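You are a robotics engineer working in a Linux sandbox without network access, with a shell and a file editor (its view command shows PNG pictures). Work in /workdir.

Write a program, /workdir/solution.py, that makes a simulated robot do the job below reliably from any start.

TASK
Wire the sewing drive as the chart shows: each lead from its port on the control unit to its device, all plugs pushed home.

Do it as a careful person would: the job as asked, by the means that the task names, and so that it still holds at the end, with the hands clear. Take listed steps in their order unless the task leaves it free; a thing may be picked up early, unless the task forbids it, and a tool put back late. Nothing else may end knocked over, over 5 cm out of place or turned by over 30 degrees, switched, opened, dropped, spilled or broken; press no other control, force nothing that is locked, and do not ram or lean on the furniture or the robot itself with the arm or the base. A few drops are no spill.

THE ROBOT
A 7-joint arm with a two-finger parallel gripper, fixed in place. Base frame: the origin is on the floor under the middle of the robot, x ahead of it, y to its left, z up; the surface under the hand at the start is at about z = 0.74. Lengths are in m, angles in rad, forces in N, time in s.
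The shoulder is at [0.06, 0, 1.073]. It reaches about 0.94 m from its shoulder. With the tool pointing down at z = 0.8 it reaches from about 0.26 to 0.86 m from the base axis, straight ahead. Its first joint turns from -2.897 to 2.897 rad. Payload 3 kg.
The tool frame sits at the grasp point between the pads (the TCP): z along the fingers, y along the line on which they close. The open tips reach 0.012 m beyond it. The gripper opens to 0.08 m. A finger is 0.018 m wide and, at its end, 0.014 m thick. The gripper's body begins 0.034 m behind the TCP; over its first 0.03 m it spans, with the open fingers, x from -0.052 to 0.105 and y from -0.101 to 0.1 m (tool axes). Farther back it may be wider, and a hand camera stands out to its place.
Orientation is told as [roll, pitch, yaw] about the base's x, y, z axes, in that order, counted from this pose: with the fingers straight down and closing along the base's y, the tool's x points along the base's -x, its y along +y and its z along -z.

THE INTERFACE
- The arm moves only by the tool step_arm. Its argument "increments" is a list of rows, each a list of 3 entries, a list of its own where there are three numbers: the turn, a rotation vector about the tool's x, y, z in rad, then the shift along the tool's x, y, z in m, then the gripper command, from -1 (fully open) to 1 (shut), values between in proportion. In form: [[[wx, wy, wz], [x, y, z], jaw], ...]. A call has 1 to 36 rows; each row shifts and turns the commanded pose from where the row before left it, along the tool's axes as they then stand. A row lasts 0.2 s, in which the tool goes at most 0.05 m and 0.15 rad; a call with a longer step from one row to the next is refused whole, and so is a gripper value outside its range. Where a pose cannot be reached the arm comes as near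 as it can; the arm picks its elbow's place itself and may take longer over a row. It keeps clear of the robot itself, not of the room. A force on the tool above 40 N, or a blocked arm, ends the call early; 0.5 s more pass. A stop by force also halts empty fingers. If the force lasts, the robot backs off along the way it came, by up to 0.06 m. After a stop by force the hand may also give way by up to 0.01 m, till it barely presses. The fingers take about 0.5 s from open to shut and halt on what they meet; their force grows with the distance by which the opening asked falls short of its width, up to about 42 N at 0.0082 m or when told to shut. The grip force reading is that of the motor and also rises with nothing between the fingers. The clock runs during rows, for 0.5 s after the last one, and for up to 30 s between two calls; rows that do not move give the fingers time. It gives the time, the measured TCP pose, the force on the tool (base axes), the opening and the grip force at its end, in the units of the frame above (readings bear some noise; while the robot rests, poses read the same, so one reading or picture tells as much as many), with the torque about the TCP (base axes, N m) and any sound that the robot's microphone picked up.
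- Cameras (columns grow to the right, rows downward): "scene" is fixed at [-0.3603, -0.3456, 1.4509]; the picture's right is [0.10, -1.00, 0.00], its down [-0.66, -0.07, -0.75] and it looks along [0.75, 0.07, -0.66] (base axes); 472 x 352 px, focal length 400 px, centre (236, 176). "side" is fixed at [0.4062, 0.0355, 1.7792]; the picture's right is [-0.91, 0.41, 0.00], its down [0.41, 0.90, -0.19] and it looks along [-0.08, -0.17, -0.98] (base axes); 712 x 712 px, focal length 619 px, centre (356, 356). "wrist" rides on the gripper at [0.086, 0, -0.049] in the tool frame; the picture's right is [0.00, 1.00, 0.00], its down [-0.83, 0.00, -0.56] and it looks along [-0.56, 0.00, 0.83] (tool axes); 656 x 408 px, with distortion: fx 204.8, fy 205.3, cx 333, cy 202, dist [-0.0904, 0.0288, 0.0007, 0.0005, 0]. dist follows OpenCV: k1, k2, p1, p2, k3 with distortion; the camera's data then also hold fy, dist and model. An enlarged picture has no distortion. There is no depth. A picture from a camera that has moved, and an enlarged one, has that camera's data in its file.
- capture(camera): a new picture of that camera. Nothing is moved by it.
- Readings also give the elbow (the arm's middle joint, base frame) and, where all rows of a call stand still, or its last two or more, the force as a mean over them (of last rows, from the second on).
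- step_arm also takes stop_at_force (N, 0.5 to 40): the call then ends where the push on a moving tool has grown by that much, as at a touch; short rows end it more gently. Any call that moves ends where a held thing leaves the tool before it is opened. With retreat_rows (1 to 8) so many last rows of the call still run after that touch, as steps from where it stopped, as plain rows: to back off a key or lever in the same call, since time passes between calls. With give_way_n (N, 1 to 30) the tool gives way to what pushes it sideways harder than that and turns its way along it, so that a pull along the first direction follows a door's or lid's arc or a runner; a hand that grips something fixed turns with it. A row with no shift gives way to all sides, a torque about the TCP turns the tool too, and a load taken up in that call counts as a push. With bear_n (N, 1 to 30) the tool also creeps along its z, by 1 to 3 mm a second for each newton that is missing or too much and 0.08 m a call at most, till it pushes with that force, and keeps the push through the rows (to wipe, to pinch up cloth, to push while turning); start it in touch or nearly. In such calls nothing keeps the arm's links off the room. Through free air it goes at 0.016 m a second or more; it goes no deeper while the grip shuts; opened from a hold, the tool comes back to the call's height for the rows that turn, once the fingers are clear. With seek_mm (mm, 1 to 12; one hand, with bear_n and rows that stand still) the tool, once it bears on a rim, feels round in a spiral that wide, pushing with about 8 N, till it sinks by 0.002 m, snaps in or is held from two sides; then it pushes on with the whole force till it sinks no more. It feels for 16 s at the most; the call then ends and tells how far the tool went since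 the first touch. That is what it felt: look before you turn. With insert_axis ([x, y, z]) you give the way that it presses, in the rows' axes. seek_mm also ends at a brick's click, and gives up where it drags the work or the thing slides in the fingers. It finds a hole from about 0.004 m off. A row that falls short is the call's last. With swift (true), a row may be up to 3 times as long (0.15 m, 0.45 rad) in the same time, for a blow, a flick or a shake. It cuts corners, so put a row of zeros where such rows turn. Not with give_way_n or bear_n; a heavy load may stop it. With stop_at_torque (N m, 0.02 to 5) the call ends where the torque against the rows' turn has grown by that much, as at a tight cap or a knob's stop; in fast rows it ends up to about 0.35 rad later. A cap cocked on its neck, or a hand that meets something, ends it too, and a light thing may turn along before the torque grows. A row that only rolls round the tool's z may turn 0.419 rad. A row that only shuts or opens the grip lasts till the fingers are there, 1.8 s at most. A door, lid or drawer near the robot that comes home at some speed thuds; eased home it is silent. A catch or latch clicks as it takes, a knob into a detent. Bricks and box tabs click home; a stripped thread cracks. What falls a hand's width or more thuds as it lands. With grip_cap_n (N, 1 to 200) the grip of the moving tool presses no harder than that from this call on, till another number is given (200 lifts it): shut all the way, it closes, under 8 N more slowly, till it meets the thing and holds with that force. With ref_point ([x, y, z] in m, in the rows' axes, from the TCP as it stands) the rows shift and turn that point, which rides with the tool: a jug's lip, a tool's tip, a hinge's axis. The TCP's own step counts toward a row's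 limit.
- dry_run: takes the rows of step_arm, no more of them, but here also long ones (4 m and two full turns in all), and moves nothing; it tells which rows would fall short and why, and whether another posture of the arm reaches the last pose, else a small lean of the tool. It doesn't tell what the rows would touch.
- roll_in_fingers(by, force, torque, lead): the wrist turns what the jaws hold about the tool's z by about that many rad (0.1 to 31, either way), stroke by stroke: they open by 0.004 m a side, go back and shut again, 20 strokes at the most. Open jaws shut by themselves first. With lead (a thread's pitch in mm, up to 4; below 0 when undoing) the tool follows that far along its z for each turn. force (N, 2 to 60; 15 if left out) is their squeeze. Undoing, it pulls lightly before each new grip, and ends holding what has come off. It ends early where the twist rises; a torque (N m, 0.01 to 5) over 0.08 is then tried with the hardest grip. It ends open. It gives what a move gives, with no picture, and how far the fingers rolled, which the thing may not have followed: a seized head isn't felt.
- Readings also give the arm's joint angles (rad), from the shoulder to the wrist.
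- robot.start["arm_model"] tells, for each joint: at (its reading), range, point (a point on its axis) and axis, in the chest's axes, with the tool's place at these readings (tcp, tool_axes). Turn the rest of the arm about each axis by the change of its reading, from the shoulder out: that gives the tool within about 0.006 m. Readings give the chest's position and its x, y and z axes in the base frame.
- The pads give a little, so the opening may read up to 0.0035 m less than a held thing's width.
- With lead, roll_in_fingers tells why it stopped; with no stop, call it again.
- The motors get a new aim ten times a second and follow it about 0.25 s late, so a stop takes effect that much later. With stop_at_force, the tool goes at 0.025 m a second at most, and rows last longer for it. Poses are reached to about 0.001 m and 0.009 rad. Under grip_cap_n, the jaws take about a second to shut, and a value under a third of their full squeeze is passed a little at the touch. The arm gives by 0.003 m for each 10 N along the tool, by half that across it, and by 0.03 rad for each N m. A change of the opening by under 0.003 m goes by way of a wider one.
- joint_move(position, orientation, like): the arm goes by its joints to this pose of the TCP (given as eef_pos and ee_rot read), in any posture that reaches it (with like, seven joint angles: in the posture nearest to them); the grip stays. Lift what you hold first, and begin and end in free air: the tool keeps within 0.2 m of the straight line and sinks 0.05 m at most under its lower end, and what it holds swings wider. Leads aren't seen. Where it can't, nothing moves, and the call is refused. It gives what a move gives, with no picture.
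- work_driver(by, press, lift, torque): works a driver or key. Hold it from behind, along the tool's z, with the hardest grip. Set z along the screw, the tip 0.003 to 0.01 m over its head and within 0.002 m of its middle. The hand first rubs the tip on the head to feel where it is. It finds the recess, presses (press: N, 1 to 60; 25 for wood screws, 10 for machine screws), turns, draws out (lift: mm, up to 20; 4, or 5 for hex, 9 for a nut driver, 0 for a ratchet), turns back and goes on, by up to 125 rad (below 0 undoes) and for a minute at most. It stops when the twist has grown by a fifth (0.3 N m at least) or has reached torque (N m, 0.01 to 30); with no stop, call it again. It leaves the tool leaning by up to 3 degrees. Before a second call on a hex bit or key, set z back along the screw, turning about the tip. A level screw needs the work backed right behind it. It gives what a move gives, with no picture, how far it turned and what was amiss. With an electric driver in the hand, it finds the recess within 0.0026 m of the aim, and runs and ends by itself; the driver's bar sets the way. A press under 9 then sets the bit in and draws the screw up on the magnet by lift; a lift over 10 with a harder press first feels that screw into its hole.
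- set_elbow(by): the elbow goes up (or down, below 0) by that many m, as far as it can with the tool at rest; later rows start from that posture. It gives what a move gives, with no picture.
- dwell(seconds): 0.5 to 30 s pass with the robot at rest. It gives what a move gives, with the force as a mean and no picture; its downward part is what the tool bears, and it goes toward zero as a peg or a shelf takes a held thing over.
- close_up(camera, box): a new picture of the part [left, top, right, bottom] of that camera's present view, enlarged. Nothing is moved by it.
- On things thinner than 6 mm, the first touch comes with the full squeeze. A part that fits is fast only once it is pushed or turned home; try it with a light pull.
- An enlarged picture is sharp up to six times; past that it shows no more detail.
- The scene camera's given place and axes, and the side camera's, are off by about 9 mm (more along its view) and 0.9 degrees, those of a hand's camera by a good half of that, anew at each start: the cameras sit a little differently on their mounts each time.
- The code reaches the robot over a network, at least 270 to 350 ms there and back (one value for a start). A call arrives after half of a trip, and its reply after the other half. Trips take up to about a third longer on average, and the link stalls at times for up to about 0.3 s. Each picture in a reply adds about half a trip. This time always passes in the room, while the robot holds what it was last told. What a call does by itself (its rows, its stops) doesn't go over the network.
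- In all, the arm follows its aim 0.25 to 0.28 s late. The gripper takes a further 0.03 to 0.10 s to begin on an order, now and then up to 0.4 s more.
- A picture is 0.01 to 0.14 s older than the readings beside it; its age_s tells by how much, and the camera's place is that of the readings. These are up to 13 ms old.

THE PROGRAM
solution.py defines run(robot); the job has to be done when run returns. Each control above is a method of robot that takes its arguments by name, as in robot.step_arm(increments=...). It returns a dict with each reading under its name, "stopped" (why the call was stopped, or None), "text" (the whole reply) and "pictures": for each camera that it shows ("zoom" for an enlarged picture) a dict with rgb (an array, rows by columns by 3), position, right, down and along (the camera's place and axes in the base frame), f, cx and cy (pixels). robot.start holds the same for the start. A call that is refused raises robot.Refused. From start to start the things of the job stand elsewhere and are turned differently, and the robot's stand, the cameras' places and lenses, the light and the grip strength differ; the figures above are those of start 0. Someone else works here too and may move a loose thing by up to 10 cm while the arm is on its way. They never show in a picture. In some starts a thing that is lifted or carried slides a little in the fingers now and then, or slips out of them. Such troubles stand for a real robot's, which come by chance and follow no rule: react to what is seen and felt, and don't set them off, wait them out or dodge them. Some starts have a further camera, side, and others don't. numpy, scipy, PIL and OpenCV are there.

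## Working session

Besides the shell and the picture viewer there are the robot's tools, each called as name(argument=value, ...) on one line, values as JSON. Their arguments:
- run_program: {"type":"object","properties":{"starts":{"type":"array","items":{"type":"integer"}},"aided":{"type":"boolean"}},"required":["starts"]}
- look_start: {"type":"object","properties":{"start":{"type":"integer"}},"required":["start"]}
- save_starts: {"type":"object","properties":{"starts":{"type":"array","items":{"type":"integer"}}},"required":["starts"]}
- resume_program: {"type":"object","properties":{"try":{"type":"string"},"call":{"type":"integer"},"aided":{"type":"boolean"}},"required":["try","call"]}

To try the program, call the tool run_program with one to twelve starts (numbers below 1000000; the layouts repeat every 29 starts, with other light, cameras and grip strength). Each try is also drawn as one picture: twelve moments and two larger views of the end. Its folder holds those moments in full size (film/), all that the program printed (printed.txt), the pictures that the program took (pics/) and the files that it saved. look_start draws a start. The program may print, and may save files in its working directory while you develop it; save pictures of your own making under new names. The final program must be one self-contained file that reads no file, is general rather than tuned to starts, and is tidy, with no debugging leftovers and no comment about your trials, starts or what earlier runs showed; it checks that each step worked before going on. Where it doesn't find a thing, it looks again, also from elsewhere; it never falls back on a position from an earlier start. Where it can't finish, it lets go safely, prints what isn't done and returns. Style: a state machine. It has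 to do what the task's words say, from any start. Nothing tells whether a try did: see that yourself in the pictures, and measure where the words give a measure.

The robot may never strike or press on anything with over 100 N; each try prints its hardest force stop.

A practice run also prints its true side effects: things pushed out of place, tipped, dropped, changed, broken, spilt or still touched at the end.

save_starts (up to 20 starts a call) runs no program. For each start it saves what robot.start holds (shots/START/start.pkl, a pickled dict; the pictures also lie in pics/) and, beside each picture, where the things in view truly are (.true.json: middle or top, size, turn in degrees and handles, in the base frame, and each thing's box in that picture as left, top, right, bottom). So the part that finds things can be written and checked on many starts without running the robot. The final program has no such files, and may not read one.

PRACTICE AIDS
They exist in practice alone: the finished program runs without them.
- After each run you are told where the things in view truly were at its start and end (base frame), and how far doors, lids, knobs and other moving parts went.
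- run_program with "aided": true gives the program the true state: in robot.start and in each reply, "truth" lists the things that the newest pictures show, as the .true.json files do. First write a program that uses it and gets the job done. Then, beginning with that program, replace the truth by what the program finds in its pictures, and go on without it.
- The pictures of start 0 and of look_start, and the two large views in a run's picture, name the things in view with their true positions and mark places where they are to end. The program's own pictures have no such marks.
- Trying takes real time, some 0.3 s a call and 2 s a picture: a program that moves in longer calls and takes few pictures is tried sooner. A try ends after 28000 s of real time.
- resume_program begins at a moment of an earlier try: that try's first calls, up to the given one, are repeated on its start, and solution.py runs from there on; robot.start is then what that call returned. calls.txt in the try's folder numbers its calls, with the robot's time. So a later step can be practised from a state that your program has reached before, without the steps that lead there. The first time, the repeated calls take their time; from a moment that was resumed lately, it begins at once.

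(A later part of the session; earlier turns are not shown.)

```bash
cd /workdir; cat src/g_job.py
```

```text
# ---------------------------------------------------------------- the state machine

MAX_STEPS = 300
MAX_TROUBLES = 20
CAREFUL_CARRIES = 14


class State(enum.Enum):
    FIND_PORTS = enum.auto()
    CALIBRATE = enum.auto()
    FIND_DEVICES = enum.auto()
    SURVEY = enum.auto()
    CHOOSE = enum.auto()
    PINCH_CABLE = enum.auto()
    CARRY_LEAD = enum.auto()
    SPREAD_LEAD = enum.auto()
    STRETCH_LEAD = enum.auto()
    RELEASE_LEAD = enum.auto()
    GRASP_PLUG = enum.auto()
    ALIGN_PLUG = enum.auto()
    ENTER_SOCKET = enum.auto()
    PUSH_HOME = enum.auto()
    CHECK_PLUG = enum.auto()
    REGRIP_PLUG = enum.auto()
    INSPECT = enum.auto()
    RECOVER = enum.auto()
    DONE = enum.auto()


class Job:
    """Each state is the method of the same name: it does its step, checks it and names the next state."""

    def __init__(self, robot):
        self.robot, self.arm = robot, Arm(robot)
        self.sockets, self.views, self.bench = {}, [], None
        self.seated = {}            # socket -> the plug that was seen home in it
        self.leads = {}             # colour -> the lead as last surveyed
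        self.awkward = set()        # colours of leads whose plugs could not be taken as they lie
        self.missed = []            # places where pinching a cable has failed
        self.lays = collections.Counter()       # how often each lead has been laid out for plugging in
        self.stretches = collections.Counter()  # how often each lead was to be lifted by a plug
        self.carries = 0            # how many carries there have been in all
        self.spreads = 0            # how often the present free plug has been drawn out
        self.lead = self.handle = self.path = None
        self.plug = self.target = self.held = None
        self.unchecked = False      # a plug may have been left in the target socket
        self.troubles = 0

    def run(self):
        state = State.FIND_PORTS
        for _ in range(MAX_STEPS):
            state = self.step(state)
            if state is State.DONE or self.troubles > MAX_TROUBLES:
                break
        self.finish()

    def step(self, state):
        try:
            return getattr(self, state.name.lower())()
        except (Trouble, self.robot.Refused) as trouble:
            print("%s: %s" % (state.name, trouble))
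            self.troubles += 1
            return State.RECOVER

    # ------------------------------------------------------------ finding the sockets

    def find_ports(self):
        arm, z = self.arm, NOMINAL_TABLE_Z + SOCKET_HEIGHT
        towards = guess_direction(self.robot.start["pictures"]["scene"])
        for swing, turned, out in ((0, 0, 0.40), (0, 0, 0.33), (0.3, 0.3, 0.38), (-0.3, -0.3, 0.38),
                                   (0.3, 0.8, 0.33), (-0.3, -0.8, 0.33)):
            yaw = towards + turned
            place = out * heading(towards + swing) + (z + 0.225) * UP
            try:
                arm.take_posture(place, tool_axes(yaw))
            except self.robot.Refused:
                continue
            middle = place * [1, 1, 0] + 0.12 * heading(yaw) + z * UP
            view = arm.look([middle + attitude(yaw) @ [ahead, left, 0]
                             for ahead in (-0.1, 0.1) for left in (-0.22, 0.22)])
            self.sockets = find_ports(find_plates(view, z))
            if self.sockets:
                return State.CALIBRATE
        raise Trouble("the control unit was not found")

    def control_unit(self):
        return Socket(np.mean([self.sockets[name].p for name in PORTS], axis=0), self.sockets["A"].yaw)

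    def visit(self, target, points, azimuth, elevation, distance, pitch, roll):
        """A picture of the points with the camera at this direction and distance from the target."""
        yaw = self.sockets["A"].yaw + azimuth
        self.arm.aim_camera(target - distance * attitude(yaw, -elevation)[:, 0], tool_axes(yaw, pitch, roll))
        return self.arm.look(points)

    def refine(self):
        """Fit the camera and the sockets to all views. Returns how often each socket was seen well."""
        sightings = [(view, name, measure_plate(view, self.sockets[name], 0.003))
                     for view, names in self.views for name in names]
        sightings = [sighting for sighting in sightings if sighting[2] is not None]
        if len(sightings) < 8:
            return collections.Counter()
        self.arm.correction, self.sockets, errors = adjust(sightings, self.sockets, self.arm.correction)
        return collections.Counter(name for (_, name, _), error in zip(sightings, errors) if error < 1.5)

    def calibrate(self):
        """See the ports from several sides, which also tells how the camera sits on the hand."""
        self.views = []
        target = self.control_unit().p
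        corners = [self.sockets[name].corners(2.6) for name in PORTS]
        for stand in ((0.45, 0.85, 0.175, 0.1, 0.3), (0.2, 0.97, 0.16, -0.15, -0.25), (0, 0.75, 0.17, 0.15, 0),
                      (-0.45, 0.85, 0.175, 0.1, -0.3), (-0.2, 0.97, 0.16, -0.15, 0.25)):
            self.views.append((self.visit(target, corners, *stand), PORTS))
        middles = [(view, name, view.project(np.tile(plate, (4, 1)))) for view, _ in self.views
                   for plate in find_plates(view, target[2])
                   for name in PORTS if norm(plate - self.sockets[name].p) < 0.45 * PORT_PITCH]
        if len(middles) >= 8:
            self.arm.correction, self.sockets, _ = adjust(middles, self.sockets, self.arm.correction, 0.0)
        self.refine()
        if sum(self.refine().values()) < 12:
            raise Trouble("the ports were not seen clearly")
        return State.FIND_DEVICES

    def find_devices(self):
        """Two devices stand in line on either side of the control unit."""
        unit = self.control_unit()
        frame = attitude(unit.yaw)
        for names, side in ((ROW[:2], 1), (ROW[-2:], -1)):
            span = unit.on_face(side * np.array([0.12, 0.32]), np.array([-0.03, 0.03]))
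            for stand in ((0, 0.85, 0.17, 0, 0), (0.2 * side, 0.75, 0.17, 0.1, 0), (0, 0.95, 0.2, -0.1, 0)):
                view = self.visit(span.mean(0), span, *stand)
                plates = (np.reshape(find_plates(view, unit.p[2]), (-1, 3)) - unit.p) @ frame
                plates = plates[(np.abs(plates[:, 0]) < 0.03) & (side * plates[:, 1] > 0.1)]
                if len(plates) != len(names):
                    continue
                for name, plate in zip(names, plates[np.argsort(-plates[:, 1])]):
                    self.sockets[name] = Socket(unit.p + frame @ plate, unit.yaw)
                self.views.append((view, names))
                seen = self.refine()
                if all(seen[name] for name in names):
                    break
            else:
                raise Trouble("the sockets of %s and %s were not found" % names)
        self.bench = Bench(self.sockets)
        self.arm.rise(0.08)
        return State.SURVEY

    # ------------------------------------------------------------ deciding what comes next

    def survey(self):
        """Look down on the whole bench; if part of a lead is missed, look again from elsewhere."""
        arm, bench = self.arm, self.bench
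        (near, right), (far, left) = SURVEYED
        sightings = collections.defaultdict(list)
        for side in (0.05, -0.1, 0.2):
            axes = tool_axes(bench.yaw, -0.35)
            arm.take_posture(bench.world(-0.14, side, 0.42) - axes @ MOUNT_P, axes)
            views = [arm.look([bench.world(ahead, across) for ahead in (near, far) for across in span])
                     for span in ((right, side + 0.02), (side - 0.02, left))]
            if bench.colour is None:
                bench.learn_colour(views)
            plan = Overhead(views, bench, self.seated.values())
            for colour, ends in CHART.items():
                seated = [self.seated[end] for end in ends if end in self.seated]
                sightings[colour].append(Lead(plan, bench, colour, seated))
                self.leads[colour] = max(sightings[colour], key=Lead.parts_seen)
            if all(lead.parts_seen() == 3 or not self.open_sockets(colour) for colour, lead in self.leads.items()):
                break
        return State.CHOOSE

    def open_sockets(self, colour):
        return [name for name in CHART[colour] if name not in self.seated]

    def crowd(self, lead, plug=None, absent=()):
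        """Places taken up by the other leads but the absent ones, and by their plugs but the given one."""
        present = [other for other in self.leads.values() if other not in absent]
        plugs = [other for any_lead in present for other in any_lead.plugs
                 if plug is None or norm(other.p - plug.p) > 0.001]
        plugs += [other.moved([-back, 0, 0, 0, 0, 0]) for other in self.seated.values() for back in (0, STIFF_LENGTH)]
        return Crowd(np.vstack([np.zeros((0, 2))] + [other.places for other in present if other is not lead]),
                     self.bench.local(np.reshape([other.footprint() for other in plugs], (-1, 3)))[:, :2])

    def can_take(self, lead, plug, most_turned, absent=()):
        return (lead.colour not in self.awkward and abs(wrap(plug.yaw - self.bench.yaw)) < most_turned
                and choose_grip(self.bench, plug, self.crowd(lead, plug, absent)) is not None)

    def first_end(self, lead, absent=()):
        """The plug and socket with which to begin a loose lead, or None if it has to be laid in its slot first.

        Each plug goes to the socket on its side, by choice first to the device. Each carry curls a
        lead, so less is asked of one that has been laid out before."""
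        lays = self.lays[lead.colour]
        if not len(lead.line) or abs(lead.places[:, 1].mean() - SLOTS[lead.colour]) > 0.045 + 0.01 * lays:
            return None
        ends = sorted(zip(lead.plugs, sorted(CHART[lead.colour], key=ROW.index)), key=lambda end: end[1] in PORTS)
        if lays >= 2:
            return next((end for end in ends if self.can_take(lead, end[0], 2.0, absent)), None)
        if lead.whole and len(ends) == 2 and all(self.can_take(lead, plug, 1.0, absent) for plug, _ in ends[:2 - lays]):
            return ends[0]
        return None

    def ready_leads(self, loose, movable):
        """The loose leads that may stay as they lie.

        Of two that are in each other's way, the one stays that has been laid more often, or else more tidily."""
        def claim(lead):
            stray = np.abs(lead.places[:, 1] - SLOTS[lead.colour]).max(initial=0)
            return lead in movable, -self.lays[lead.colour], stray

        ready = []
        for lead in sorted(loose, key=claim):
            absent = [other for other in movable if other not in ready + [lead]]
            if all(self.first_end(other, absent) for other in ready + [lead]):
                ready.append(lead)
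        return ready

    def handle_on(self, lead):
        """Pinch a loose lead in the middle; elsewhere if that has not helped, and a looped one on its flat leg."""
        wanted = (0.0, 0.0, 0.04, -0.04, 0.08)[self.lays[lead.colour] % 5] if lead.whole else -0.08
        return choose_handle(self.bench, lead, self.crowd(lead), self.missed, wanted)

    def choose(self):
        """Finish a lead that is half connected; else sort the loose ones; else begin on the innermost."""
        for colour, lead in self.leads.items():
            if len(self.open_sockets(colour)) == 1:
                return self.go_on_with(lead)
        if len(self.seated) == len(ROW):
            return State.INSPECT
        loose = [lead for colour, lead in self.leads.items() if self.open_sockets(colour)]
        handles = {lead: self.handle_on(lead) for lead in loose}
        ready = self.ready_leads(loose, [lead for lead in loose if handles[lead]])
        for lead in loose:
            if not handles[lead] and lead not in ready and self.plan_stretch(lead):
                return State.GRASP_PLUG
        loose = [lead for lead in loose if handles[lead] or lead in ready]
        if not loose:
            raise Trouble("a lead is out of sight or out of reach")
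        taken = [sorted(self.bench.local(self.sockets[name].p)[1] for name in CHART[colour])
                 for colour in COLOURS if not self.open_sockets(colour)]
        carries = plan_carries(loose, ready, handles, taken, 1.0 if self.carries < CAREFUL_CARRIES else 0.1)
        if carries:
            self.lead, spot = carries[0]
            self.handle = handles[self.lead]
            self.path = laying_path(self.bench, spot, self.handle.offset)
            self.lays[self.lead.colour] += spot == SLOTS[self.lead.colour]
            return State.PINCH_CABLE
        self.lead = min(ready, key=lambda lead: abs(SLOTS[lead.colour]))
        self.plug, self.target = self.first_end(self.lead)
        return State.GRASP_PLUG

    def plan_stretch(self, lead):
        """Pick a plug by which a lead that cannot be pinched may be lifted into the open. True if there is one."""
        side = 1 if sum(self.bench.local(plug.p)[1] - np.mean(SPOTS) for plug in lead.plugs) < 0 else -1
        choices = []
        for plug, spin in itertools.product(lead.plugs[::side], (0.0, np.pi)):
            plug = plug.moved([0, 0, 0, 0, 0, spin])
            grip = choose_grip(self.bench, plug, self.crowd(lead, plug))
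            path = grip and stretching_path(self.bench, grip, side, self.bench.yaw + side * np.pi / 2 + spin)
            if path:
                choices.append((plug, path))
        if choices:
            self.lead, self.target = lead, None
            self.plug, self.path = choices[self.stretches[lead.colour] % len(choices)]
            self.stretches[lead.colour] += 1
        return bool(choices)

    def go_on_with(self, lead):
        """Take the free plug of a half connected lead, or first draw it out to where it can be taken."""
        bench = self.bench
        self.lead, (self.target,) = lead, self.open_sockets(lead.colour)
        if lead.plugs and self.can_take(lead, lead.plugs[0], 1.7):
            self.plug = lead.plugs[0]
            return State.GRASP_PLUG
        side = np.sign((lead.anchor.p - self.sockets[self.target].p) @ bench.axes[:, 1])
        swing = side * (2.2, 1.9, 2.6)[self.spreads % 3]
        self.spreads += 1
        self.handle = choose_handle(bench, lead, self.crowd(lead), self.missed, 0.125)
        self.path = self.handle and spreading_path(bench, lead.anchor, self.handle, swing)
        if not self.path:
            raise Trouble("the free %s plug cannot be taken" % lead.colour)
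        return State.PINCH_CABLE

    # ------------------------------------------------------------ sorting the leads

    def pinch_cable(self):
        arm, bench, lead, handle = self.arm, self.bench, self.lead, self.handle
        p, axes = bench.world(*handle.place), tool_axes(bench.yaw + handle.yaw)
        self.missed.append(handle.place)
        arm.take_posture(*eased(p + 0.17 * UP, axes))
        arm.plan_opening(0.018)
        arm.go(*eased(p + 0.06 * UP, axes))
        view = arm.look([p + side * axes[:, 1] for side in (-0.03, 0.03)] + list(bench.world(*lead.line.T))
                        + [plug.p for plug in lead.plugs])
        p = find_cable(view, bench, lead, p, bench.yaw + handle.yaw)
        if p is None:
            raise Trouble("the %s lead is no longer where it was" % lead.colour)
        sag = 0.004 if overhang(handle)[1] else 0.0
        arm.go(*eased(p + 0.032 * UP, axes), step=0.015)
        arm.lower(p + (PINCH_HEIGHT - sag) * UP, axes, 0.0006)
        arm.set_opening(0.0, grip_cap_n=15)
        if arm.halted:      # a fingertip has caught on the bench
            arm.go(arm.p + 0.001 * UP)
            arm.set_opening(0.0)
        if not 0.4 * CABLE_RADIUS < arm.width / 2 < 1.2 * CABLE_RADIUS:
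            raise Trouble("the %s cable was missed" % lead.colour)
        self.missed.clear()
        return State.CARRY_LEAD if lead.anchor is None else State.SPREAD_LEAD

    def carry_lead(self):
        self.carries += 1
        self.arm.glide(lifting_path(self.bench, self.lead, self.handle), step=0.025)
        return self.lay_down()

    def spread_lead(self):
        self.arm.glide([eased(self.arm.p + 0.055 * UP, self.arm.axes)], step=0.015)
        return self.lay_down()

    def stretch_lead(self):
        self.arm.follow(self.path[:1], step=0.02, stop_at_force=10)
        self.path = self.path[1:]
        return self.lay_down()

    def lay_down(self):
        """A move ends if the cable slips out; the next survey tells how the lead has come to lie."""
        self.arm.travel(*self.path[0])
        self.arm.glide(self.path[:-1] or self.path, step=0.02)
        return State.RELEASE_LEAD

    def release_lead(self):
        """Set the lead down and let go; if it has caught on the hand, do so again farther from the edge."""
        arm, bench, poses = self.arm, self.bench, self.path[-1:]
        self.awkward.discard(self.lead.colour)
        for _ in range(3):
            arm.attempt(poses, step=0.005, stop_at_force=4)
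            arm.release(0.14)
            self.held = None
            if not hangs_on_hand(arm.look(arm.p + FINGER_STRIP @ arm.axes.T), bench, self.lead.colour):
                return State.SURVEY
            arm.plan_opening(0.012)
            poses = [eased(bench.world(-0.15, bench.local(arm.p)[1], height), tool_axes(bearing(-arm.axes[:, 0])))
                     for height in (0.16, 0.03)]
        raise Trouble("the %s lead has caught on the hand" % self.lead.colour)

    # ------------------------------------------------------------ plugging in

    def grasp_plug(self):
        arm, bench, crowd = self.arm, self.bench, self.crowd(self.lead, self.plug)
        grip = choose_grip(bench, self.plug, crowd)
        self.awkward.add(self.plug.colour)
        arm.take_posture(*eased(grip.p + 0.15 * UP, grip.axes))
        arm.plan_opening(grip.opening)
        arm.go(*eased(grip.p + 0.045 * UP, grip.axes))
        plug, met = fit_plug(arm.look(self.plug.box(0.012)), bench, self.plug, LYING, 0.004)
        grip = choose_grip(bench, plug, crowd)
        if met < 0.5 or grip is None:
            raise Trouble("the %s plug is no longer where it was" % plug.colour)
        self.shut_on(plug, grip)
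        if self.target is None:
            return State.STRETCH_LEAD
        if arm.width < 0.0155:
            raise Trouble("the %s plug lies on its side" % plug.colour)
        self.awkward.discard(plug.colour)
        behind = arm.p - 0.025 * heading(bearing(-arm.axes[:, 0])) + 0.004 * UP
        if in_reach(behind, arm.axes) and hand_is_clear(bench, behind, arm.axes):
            arm.go(*eased(behind, arm.axes), step=0.015)      # draws the tip out from under any cable
        return State.ALIGN_PLUG

    def shut_on(self, plug, grip):
        arm = self.arm
        arm.plan_opening(grip.opening)
        arm.go(grip.p + 0.016 * UP, grip.axes, step=0.015)
        arm.lower(grip.p, grip.axes, 0.0015)
        arm.set_opening(0.0, grip_cap_n=200)
        if not 0.014 < arm.width < 0.018:
            raise Trouble("the %s plug was missed" % plug.colour)
        self.held = Plug(plug.colour, (plug.p - arm.p) @ arm.axes * [1, 0, 1], tool_axes(0.0, GRIP_PITCH).T)

    def plug_at(self, name, gap):
        """A socket's plug with its body this far before the plate."""
        colour = next(colour for colour, ends in CHART.items() if name in ends)
        return Plug(colour, self.sockets[name].p - (PLUG_HALF[0] + gap) * self.bench.axes[:, 0], self.bench.axes)

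    def tool_at(self, gap):
        """The tool pose that holds the plug in line with its socket at this gap."""
        plug = self.plug_at(self.target, gap)
        axes = plug.axes @ self.held.axes.T
        return plug.p - axes @ self.held.p, axes

    def held_plug(self):
        return Plug(self.held.colour, self.arm.p + self.arm.axes @ self.held.p, self.arm.axes @ self.held.axes)

    def gap(self):
        return (self.plug_at(self.target, 0.0).p - self.held_plug().p) @ self.bench.axes[:, 0]

    def look_at_held(self):
        """See how the plug sits in the fingers."""
        arm = self.arm

        def in_sight(points):
            x, y, _ = ((points - arm.p) @ arm.axes).T
            return (np.abs(y) < 0.0065) | (x > 0.010)

        view = arm.look(self.held_plug().box(0.008))
        for reach in (0.003, 0.008):
            plug, met = fit_plug(view, self.bench, self.held_plug(), HELD, reach, in_sight)
            if met > 0.6:
                self.held = Plug(plug.colour, (plug.p - arm.p) @ arm.axes, arm.axes.T @ plug.axes)
                return plug
        raise Trouble("the plug is not seen clearly in the fingers")

    def align_plug(self):
        """Carry the plug before its socket and correct by sight till its tip is in line."""
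        arm, tip = self.arm, TIP_LENGTH[self.held.colour]
        p, axes = self.tool_at(0.06)
        raised = arm.p * [1, 1, 0] + (p[2] + 0.022) * UP
        arm.follow([eased(raised, arm.axes), (p + 0.022 * UP, axes), self.tool_at(tip + 0.012)], step=0.02)
        for _ in range(5):
            plug = self.look_at_held()
            error = (plug.world([PLUG_HALF[0] + tip, 0, 0]) - self.sockets[self.target].p) @ self.bench.axes
            if error[0] > -0.005 and norm(error[1:]) < 0.0004:
                break
            if not hand_is_clear(self.bench, *self.tool_at(0.0), margin=0.0):
                raise Trouble("the plug has slid too far in the fingers")
            arm.go(*self.tool_at(tip + 0.003), step=0.005)
        return State.ENTER_SOCKET

    def enter_socket(self):
        """Push gently till the tip is in; if it meets the rim, feel for the hole."""
        arm, tip = self.arm, TIP_LENGTH[self.held.colour]
        self.unchecked = True
        arm.attempt([self.tool_at(tip - 0.005)], step=0.001, stop_at_force=8)
        if self.gap() > tip - 0.003:
            arm.feel(self.bench.axes[:, 0])
        if self.gap() > tip - 0.003:
            raise Trouble("the %s plug does not enter %s" % (self.held.colour, self.target))
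        return State.PUSH_HOME

    def push_home(self):
        arm = self.arm
        arm.attempt([(arm.p + (self.gap() + 0.004) * self.bench.axes[:, 0], arm.axes)], step=0.002, stop_at_force=20)
        arm.set_opening(0.026)
        self.held = None
        arm.go(arm.p + 0.04 * UP, step=0.02)
        return State.CHECK_PLUG

    def look_at_socket(self, name):
        """The plug that sticks in a socket, or None, and whether it is home."""
        home = self.plug_at(name, 0.0)
        view = self.arm.look(home.box(0.015))
        for gap in (0.0, 0.006):
            plug, met = fit_plug(view, self.bench, self.plug_at(name, gap), SEATED, 0.004)
            out, *aside = (home.p - plug.p) @ home.axes
            if met > 0.5 and norm(aside) < 0.002:
                return plug, out < 0.001
        return None, False

    def hover_over(self, name):
        self.arm.raise_elbow()
        self.arm.go(self.sockets[name].p + 0.09 * UP - 0.025 * self.bench.axes[:, 0], tool_axes(self.bench.yaw))

    def stand_back(self):
        self.arm.go(self.arm.p + 0.1 * UP - 0.04 * self.bench.axes[:, 0])

    def check_plug(self):
        self.unchecked = False
        self.plug, home = self.look_at_socket(self.target)
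        if not home:
            self.hover_over(self.target)
            self.plug, home = self.look_at_socket(self.target)
        if self.plug is None:
            raise Trouble("no plug is seen in %s" % self.target)
        if not home:
            return State.REGRIP_PLUG
        self.seated[self.target], self.spreads = self.plug, 0
        self.stand_back()
        return State.SURVEY

    def regrip_plug(self):
        """Take hold of a plug that sticks in its socket but is not home."""
        self.troubles += 1
        self.unchecked = True
        p = self.plug.world([-0.005, 0, GRIP_HEIGHT - PLUG_HALF[2]])
        grip = Grip(p, tool_axes(self.bench.yaw, GRIP_PITCH), 0.026)
        self.arm.plan_opening(grip.opening)
        self.arm.go(p + 0.035 * UP, grip.axes)
        self.shut_on(self.plug, grip)
        return State.PUSH_HOME

    def inspect(self):
        """Look at every socket once more."""
        self.arm.plan_opening(0.08)
        for self.target in ROW:
            self.hover_over(self.target)
            if not self.look_at_socket(self.target)[1]:
                del self.seated[self.target]
                return State.CHECK_PLUG
        self.stand_back()
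        return State.DONE

    # ------------------------------------------------------------ when a step has failed

    def let_go(self):
        """Set down whatever is in the fingers, away from the sockets, and raise the hand."""
        arm, bench = self.arm, self.bench
        if bench is not None:
            ahead, left, up = bench.local(arm.p)
            if arm.jaw > 0.99 and arm.width > CABLE_RADIUS and up > GRIP_HEIGHT + 0.005:
                ahead = min(ahead, -0.08) if self.held else BEND_LINE
                if arm.attempt([(bench.world(ahead, left, up), arm.axes)], step=0.005, stop_at_force=20):
                    arm.attempt([eased(bench.world(ahead, left, 0.022), tool_axes(bearing(-arm.axes[:, 0])))],
                                step=0.005, stop_at_force=8)
        self.held = None
        arm.release(max(0.04, NOMINAL_TABLE_Z + 0.18 - arm.p[2]))

    def recover(self):
        self.let_go()
        if self.unchecked:
            return State.CHECK_PLUG
        return State.FIND_PORTS if self.bench is None else State.SURVEY

    def finish(self):
        self.let_go()
        for colour in COLOURS:
            for name in self.open_sockets(colour):
                print("Not done: the %s lead is not plugged into %s." % (colour, name))


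def run(robot):
    Job(robot).run()
```

```bash
cd /workdir; cat src/a_geometry.py src/b_arm.py
```

```text
"""Wire the sewing drive: each lead from its port on the control unit to its device.

The wrist camera finds the sockets and the leads. The leads are laid out side by side in the order
of their devices; then each plug is taken, lined up by sight, pushed home and looked at again.
The class Job is the state machine; what stands before it sees, plans and moves.
"""
import collections
import enum
import heapq
import itertools

import cv2
import numpy as np
from scipy import ndimage, sparse
from scipy.optimize import least_squares
from scipy.sparse.csgraph import dijkstra
from scipy.spatial import cKDTree
from scipy.spatial.transform import Rotation, Slerp

# ---------------------------------------------------------------- the job

# The wiring chart: colour of the lead -> (port on the control unit, device).
CHART = {"green": ("A", "treadle"), "yellow": ("B", "lamp"),
         "red": ("C", "motor"), "blue": ("D", "lift")}
PORTS = ("A", "B", "C", "D")
ROW = ("treadle", "motor") + PORTS + ("lamp", "lift")   # sockets from left to right

# Sizes of the parts (m).
NOMINAL_TABLE_Z = 0.74
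SOCKET_HEIGHT = 0.036
PORT_PITCH = 0.044
PLATE_HALF = np.array([0.012, 0.010])
PLUG_HALF = np.array([0.016, 0.0085, 0.008])            # the plug's body: length, width, height
PLUG_ROUNDING = 0.002
CONE_LENGTH = 0.010
STIFF_LENGTH = 0.020                                    # so far behind the cone, a push on the cable tilts the plug
TIP_LENGTH = {"green": 0.013, "red": 0.013, "yellow": 0.010, "blue": 0.010}
CABLE_LENGTH = 0.30
CABLE_RADIUS = 0.002

# How far a plug may be from where it is expected: along, across, up (m), then roll, pitch, yaw (rad).
LYING = np.array([0.01, 0.01, 0.0005, 0.02, 0.02, 0.3])
HELD = np.array([0.006, 0.001, 0.0012, 0.01, 0.06, 0.01])
SEATED = np.array([0.005, 0.001, 0.001, 0.05, 0.05, 0.05])

# The leads' colours as (log red/green, log blue/green), relative to the bench top.
CHROMA = {"green": (-0.66, -0.31), "yellow": (0.13, -1.02), "red": (0.86, 0.03), "blue": (-0.52, 0.72)}
COLOURS = tuple(CHROMA)
# The share of that colour which a pixel has to show, at brightnesses from ordinary light to glare.
GLARE = (195, 230, 252)
PALEST = {"green": (0.38, 0.27, 0.2), "yellow": (0.38, 0.15, 0.15),
          "red": (0.38, 0.28, 0.21), "blue": (0.38, 0.38, 0.36)}

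# The wrist camera's nominal place and axes (right, down, along) in the tool frame.
MOUNT_P = np.array([0.0859, 0.0, -0.0488])
MOUNT_R = np.array([[0.0, -0.8269, -0.5624], [1.0, 0.0, 0.0], [0.0, -0.5624, 0.8269]])

UP = np.array([0.0, 0.0, 1.0])
POINTING_DOWN = np.diag([-1.0, 1.0, -1.0])


class Trouble(Exception):
    """A step did not work."""


# ---------------------------------------------------------------- geometry

def turn(vector):
    return Rotation.from_rotvec(vector).as_matrix()


def turn_vector(matrix):
    return Rotation.from_matrix(matrix).as_rotvec()


def attitude(yaw, pitch=0.0, roll=0.0):
    """Axes (ahead, left, up) of a thing heading along yaw, its nose raised by pitch."""
    return Rotation.from_euler("ZYX", [yaw, -pitch, roll]).as_matrix()


def tool_axes(yaw, pitch=0.0, roll=0.0):
    """Tool axes with the camera behind, the fingers leaning ahead by pitch."""
    return attitude(yaw, 0.0, roll) @ attitude(0.0, pitch) @ POINTING_DOWN


def heading(yaw):
    return np.array([np.cos(yaw), np.sin(yaw), 0.0])


def bearing(vector):
    return float(np.arctan2(vector[1], vector[0]))


def wrap(angle):
    return (angle + np.pi) % (2 * np.pi) - np.pi


def norm(vector, axis=-1):
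    return np.linalg.norm(vector, axis=axis)


class View:
    """A picture without distortion, with the camera's pose corrected by the calibration."""

    def __init__(self, picture, correction=np.zeros(6)):
        self.rgb = np.asarray(picture["rgb"])
        self.f = float(picture["f"])
        self.centre = np.array([picture["cx"], picture["cy"]]) - 0.5
        self.given_p = np.array(picture["position"], float)
        given = np.array([picture["right"], picture["down"], picture["along"]], float).T
        self.given_axes = Rotation.from_matrix(given).as_matrix()
        self.correct(correction)

    def correct(self, correction):
        self.p = self.given_p + self.given_axes @ correction[:3]
        self.axes = self.given_axes @ turn(correction[3:6])

    def tool_pose(self):
        axes = self.given_axes @ MOUNT_R.T
        return self.given_p - axes @ MOUNT_P, axes

    def project(self, points):
        local = (points - self.p) @ self.axes
        return local[..., :2] / np.maximum(local[..., 2:], 1e-4) * self.f + self.centre

    def rays(self, pixels):
        flat = (np.asarray(pixels, float) - self.centre) / self.f
        return flat @ self.axes[:, :2].T + self.axes[:, 2]

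    def on_level(self, pixels, z):
        rays = self.rays(pixels)
        return self.p + rays * ((z - self.p[2]) / np.minimum(rays[..., 2:], -1e-3))

    def shows(self, pixels, margin=0):
        size = np.array(self.rgb.shape[1::-1])
        return np.all((pixels >= margin) & (pixels <= size - 1 - margin), axis=-1)


def sample(image, pixels):
    """Bilinear samples of an image at a two-dimensional array of pixels."""
    pixels = pixels.astype(np.float32)
    return cv2.remap(image, pixels[..., 0], pixels[..., 1], cv2.INTER_LINEAR,
                     borderMode=cv2.BORDER_REPLICATE)


def peak(profile):
    """Place of a profile's maximum, finer than its samples."""
    k = int(np.clip(np.argmax(profile), 1, len(profile) - 2))
    before, top, after = profile[k - 1:k + 2]
    curve = before - 2 * top + after
    return k + (np.clip(0.5 * (before - after) / curve, -1, 1) if curve < 0 else 0.0)


# ---------------------------------------------------------------- the arm

SHOULDER = np.array([0.06, 0.0, 1.073])
WRIST = np.array([0.088, 0.21])             # the wrist lies this far behind and above the TCP
TIGHTEST_FOLD, EASY_FOLD = 0.222, 0.265     # from the shoulder to the wrist
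TWIST_MIDDLE, TWIST_RANGE = 0.8, 2.6        # the last joint's turn


def twist_of(p, axes):
    """The tool's heading counted from the arm's own."""
    return wrap(bearing(-axes[:, 0]) - bearing(p - SHOULDER) - TWIST_MIDDLE) + TWIST_MIDDLE


def lean_and_fold(p):
    """Near the robot the wrist leans outward to unfold the arm; at the bench top it stays upright."""
    leans = np.linspace(0, np.clip(40 * (p[2] - NOMINAL_TABLE_Z - 0.0175), 0.0, 0.3), 16)
    cos, sin = np.cos(leans), np.sin(leans)
    folds = np.hypot(norm((p - SHOULDER)[:2]) + WRIST @ [-cos, sin], p[2] - SHOULDER[2] + WRIST @ [sin, cos])
    best = np.argmax(np.minimum(folds, EASY_FOLD))
    return leans[best], folds[best]


def in_reach(p, axes):
    return lean_and_fold(p)[1] > TIGHTEST_FOLD and abs(twist_of(p, axes) - TWIST_MIDDLE) < TWIST_RANGE


def eased(p, axes):
    """The pose with the lean that the arm needs there."""
    return p, turn(lean_and_fold(p)[0] * heading(bearing(p - SHOULDER) + np.pi / 2)) @ axes


def turned_towards(p, axes, yaw):
    """A pose at p, turned from these axes towards yaw the short way, as far as the last joint allows."""
    twist = twist_of(p, axes) + wrap(yaw - bearing(-axes[:, 0])) - TWIST_MIDDLE
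    limit = TWIST_RANGE - 0.1
    return eased(p, tool_axes(bearing(p - SHOULDER) + TWIST_MIDDLE + np.clip(twist, -limit, limit)))


def between(start, end, share):
    """A pose on the way from one to another, turned the way round that the last joint allows."""
    p = start[0] + share * (end[0] - start[0])
    twist = twist_of(*start) + share * (twist_of(*end) - twist_of(*start))
    return eased(p, tool_axes(bearing(p - SHOULDER) + twist))


class Arm:
    """Cartesian moves, the gripper and the wrist camera."""

    def __init__(self, robot):
        self.robot = robot
        self.jaw = -1.0
        self.correction = np.zeros(6)
        self.lens = robot.start["pictures"]["wrist"]
        self._read(robot.start)

    def _read(self, reply):
        self.p = np.array(reply["eef_pos"], float)
        self.axes = Rotation.from_euler("xyz", reply["ee_rot"]).as_matrix() @ POINTING_DOWN
        self.joints = np.array(reply["joint angles"], float)
        self.elbow = np.array(reply["elbow"], float)
        self.width = float(reply["width"])
        text = reply.get("text", "")
        self.halted = bool(reply.get("stopped")) or "stopped in row" in text or "out of reach" in text

    def _rows(self, poses, step, turn_step):
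        """Rows for step_arm that slow down at the end."""
        rows, p, axes = [], self.p, self.axes
        for next_p, next_axes in poses:
            spin = turn_vector(axes.T @ next_axes)
            count = max(1, int(np.ceil(max(norm(next_p - p) / step, norm(spin) / turn_step))))
            for _ in range(count):
                rows.append([(spin / count).tolist(), (axes.T @ (next_p - p) / count).tolist(), self.jaw])
                axes = axes @ turn(spin / count)
            p = next_p
        spin, shift, _ = rows.pop()
        shares = (0.55, 0.3, 0.15) if norm(shift) > 0.003 else (1.0,)
        return rows + [[np.multiply(spin, share).tolist(), np.multiply(shift, share).tolist(), self.jaw]
                       for share in shares]

    def attempt(self, poses, step=0.04, turn_step=0.12, **options):
        """Go through (position, axes) poses on straight lines. True if the last one was reached."""
        rows = self._rows(poses, step, turn_step)
        for first in range(0, len(rows), 36):
            self._read(self.robot.step_arm(increments=rows[first:first + 36], **options))
            if self.halted:
                return False
        p, axes = poses[-1]
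        return norm(self.p - p) < 0.008 and norm(turn_vector(self.axes.T @ axes)) < 0.05

    def follow(self, poses, **options):
        if not self.attempt(poses, **options):
            raise Trouble("a move was cut short")

    def go(self, p, axes=None, **options):
        self.follow([(p, self.axes if axes is None else axes)], **options)

    def lower(self, p, axes, tolerance):
        """Come down to a pose in ever shorter moves, since each may miss its aim a little."""
        for _ in range(6):
            above = self.p[2] - p[2]
            if above < tolerance or not self.attempt([(p + (above > 0.002) * above / 4 * UP, axes)],
                                                     step=0.002, stop_at_force=3):
                break
        if self.p[2] - p[2] > 0.0025:
            raise Trouble("something lies under the fingers")

    def rise(self, height):
        """Go straight up; if the wrist is bent as far as it goes, lean the tool towards the forearm."""
        p, axes = eased(self.p + height * UP, tool_axes(bearing(-self.axes[:, 0])))
        for _ in range(3):
            if self.attempt([(p, axes)], step=0.025):
                break
            forearm = (self.p - self.elbow) / norm(self.p - self.elbow)
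            axes = turn(0.6 * np.cross(self.axes[:, 2], forearm)) @ self.axes

    def glide(self, poses, step=0.03):
        """Follow the poses with speed changes spread over a second, so that a hanging lead barely swings."""
        places = np.array([self.p] + [p for p, _ in poses])
        turns = Rotation.from_matrix([self.axes] + [axes for _, axes in poses])
        lengths = np.maximum(norm(np.diff(places, axis=0)) / step, (turns[:-1].inv() * turns[1:]).magnitude() / 0.12)
        marks = np.r_[0.0, np.cumsum(lengths + 1e-6)]
        times = np.pad(np.linspace(0, marks[-1], int(marks[-1]) + 2), (3, 4), mode="edge")
        places = np.column_stack([np.interp(times, marks, values) for values in places.T])
        turns = Slerp(marks, turns)(times)
        self.follow([(places[k:k + 5].mean(0), turns[k:k + 5].mean().as_matrix()) for k in range(len(times) - 4)],
                    step=0.049, turn_step=0.149)

    def travel(self, p, axes):
        """Glide through free air in legs, since the elbow drifts sideways and has to be brought back up."""
        start = self.p, self.axes
        legs = 1 + int(abs(wrap(bearing(p - SHOULDER) - bearing(self.p - SHOULDER))) / 0.8)
        for leg in range(legs):
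            self.raise_elbow()
            self.glide([between(start, (p, axes), (leg + share) / legs) for share in (0.5, 1.0)])
        self.raise_elbow()

    def raise_elbow(self):
        if abs(self.joints[2]) > 0.35:
            self.take_posture(self.p, self.axes)

    def feel(self, direction):
        """Bear on along a direction and feel round for a hole."""
        self._read(self.robot.step_arm(increments=[[[0, 0, 0], [0, 0, 0], self.jaw]] * 10, bear_n=12, seek_mm=3,
                                       insert_axis=(direction @ self.axes).tolist()))

    def take_posture(self, p, axes):
        """Joint move, in free air, to the posture with the elbow up."""
        angles = Rotation.from_matrix(axes @ POINTING_DOWN).as_euler("xyz")
        like = [bearing(p - SHOULDER), -0.3, 0.0, 2.5, 0.0, 0.95, -twist_of(p, axes)]
        self._read(self.robot.joint_move(position=p.tolist(), orientation=angles.tolist(), like=like))
        if self.halted or norm(self.p - p) > 0.01:
            raise Trouble("a move was cut short")

    def plan_opening(self, width):
        """The fingers go to this opening during the next move."""
        self.jaw = float(np.clip(1.0 - width / 0.04, -1.0, 1.0))

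    def set_opening(self, width, **options):
        self.plan_opening(width)
        self._read(self.robot.step_arm(increments=[[[0, 0, 0], [0, 0, 0], self.jaw]] * 2, **options))

    def release(self, height):
        """Open a little, and once the fingers are above what they held, fully while rising on."""
        self.set_opening(max(0.024, self.width))
        self.rise(0.03)
        self.plan_opening(0.08)
        self.rise(height - 0.03)

    def aim_camera(self, place, axes):
        self.go(place - axes @ MOUNT_P, axes)

    def look(self, points):
        """An enlarged wrist picture that frames these points."""
        camera_axes = self.axes @ MOUNT_R
        camera_p = self.p + self.axes @ MOUNT_P + camera_axes @ self.correction[:3]
        local = (np.reshape(points, (-1, 3)) - camera_p) @ camera_axes @ turn(self.correction[3:])
        flat = local[:, :2] / np.maximum(local[:, 2:], 0.01)
        r2 = np.minimum(np.sum(flat ** 2, axis=1, keepdims=True), 4.0)
        k1, k2 = self.lens["dist"][:2]
        pixels = flat * (1 + k1 * r2 + k2 * r2 ** 2) * self.lens["f"] + [self.lens["cx"], self.lens["cy"]]
        size = np.array(self.lens["rgb"].shape[1::-1], float)
        pixels = np.clip(pixels, 0, size)
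        half = size / 2 * np.clip(np.max(np.ptp(pixels, axis=0) / size), 1 / 6, 1.0)
        middle = np.clip((pixels.min(0) + pixels.max(0)) / 2, half, size - half)
        box = np.r_[middle - half, middle + half].round().astype(int).tolist()
        view = View(self.robot.close_up(camera="wrist", box=box)["pictures"]["zoom"], self.correction)
        self.p, self.axes = view.tool_pose()
        return view
```

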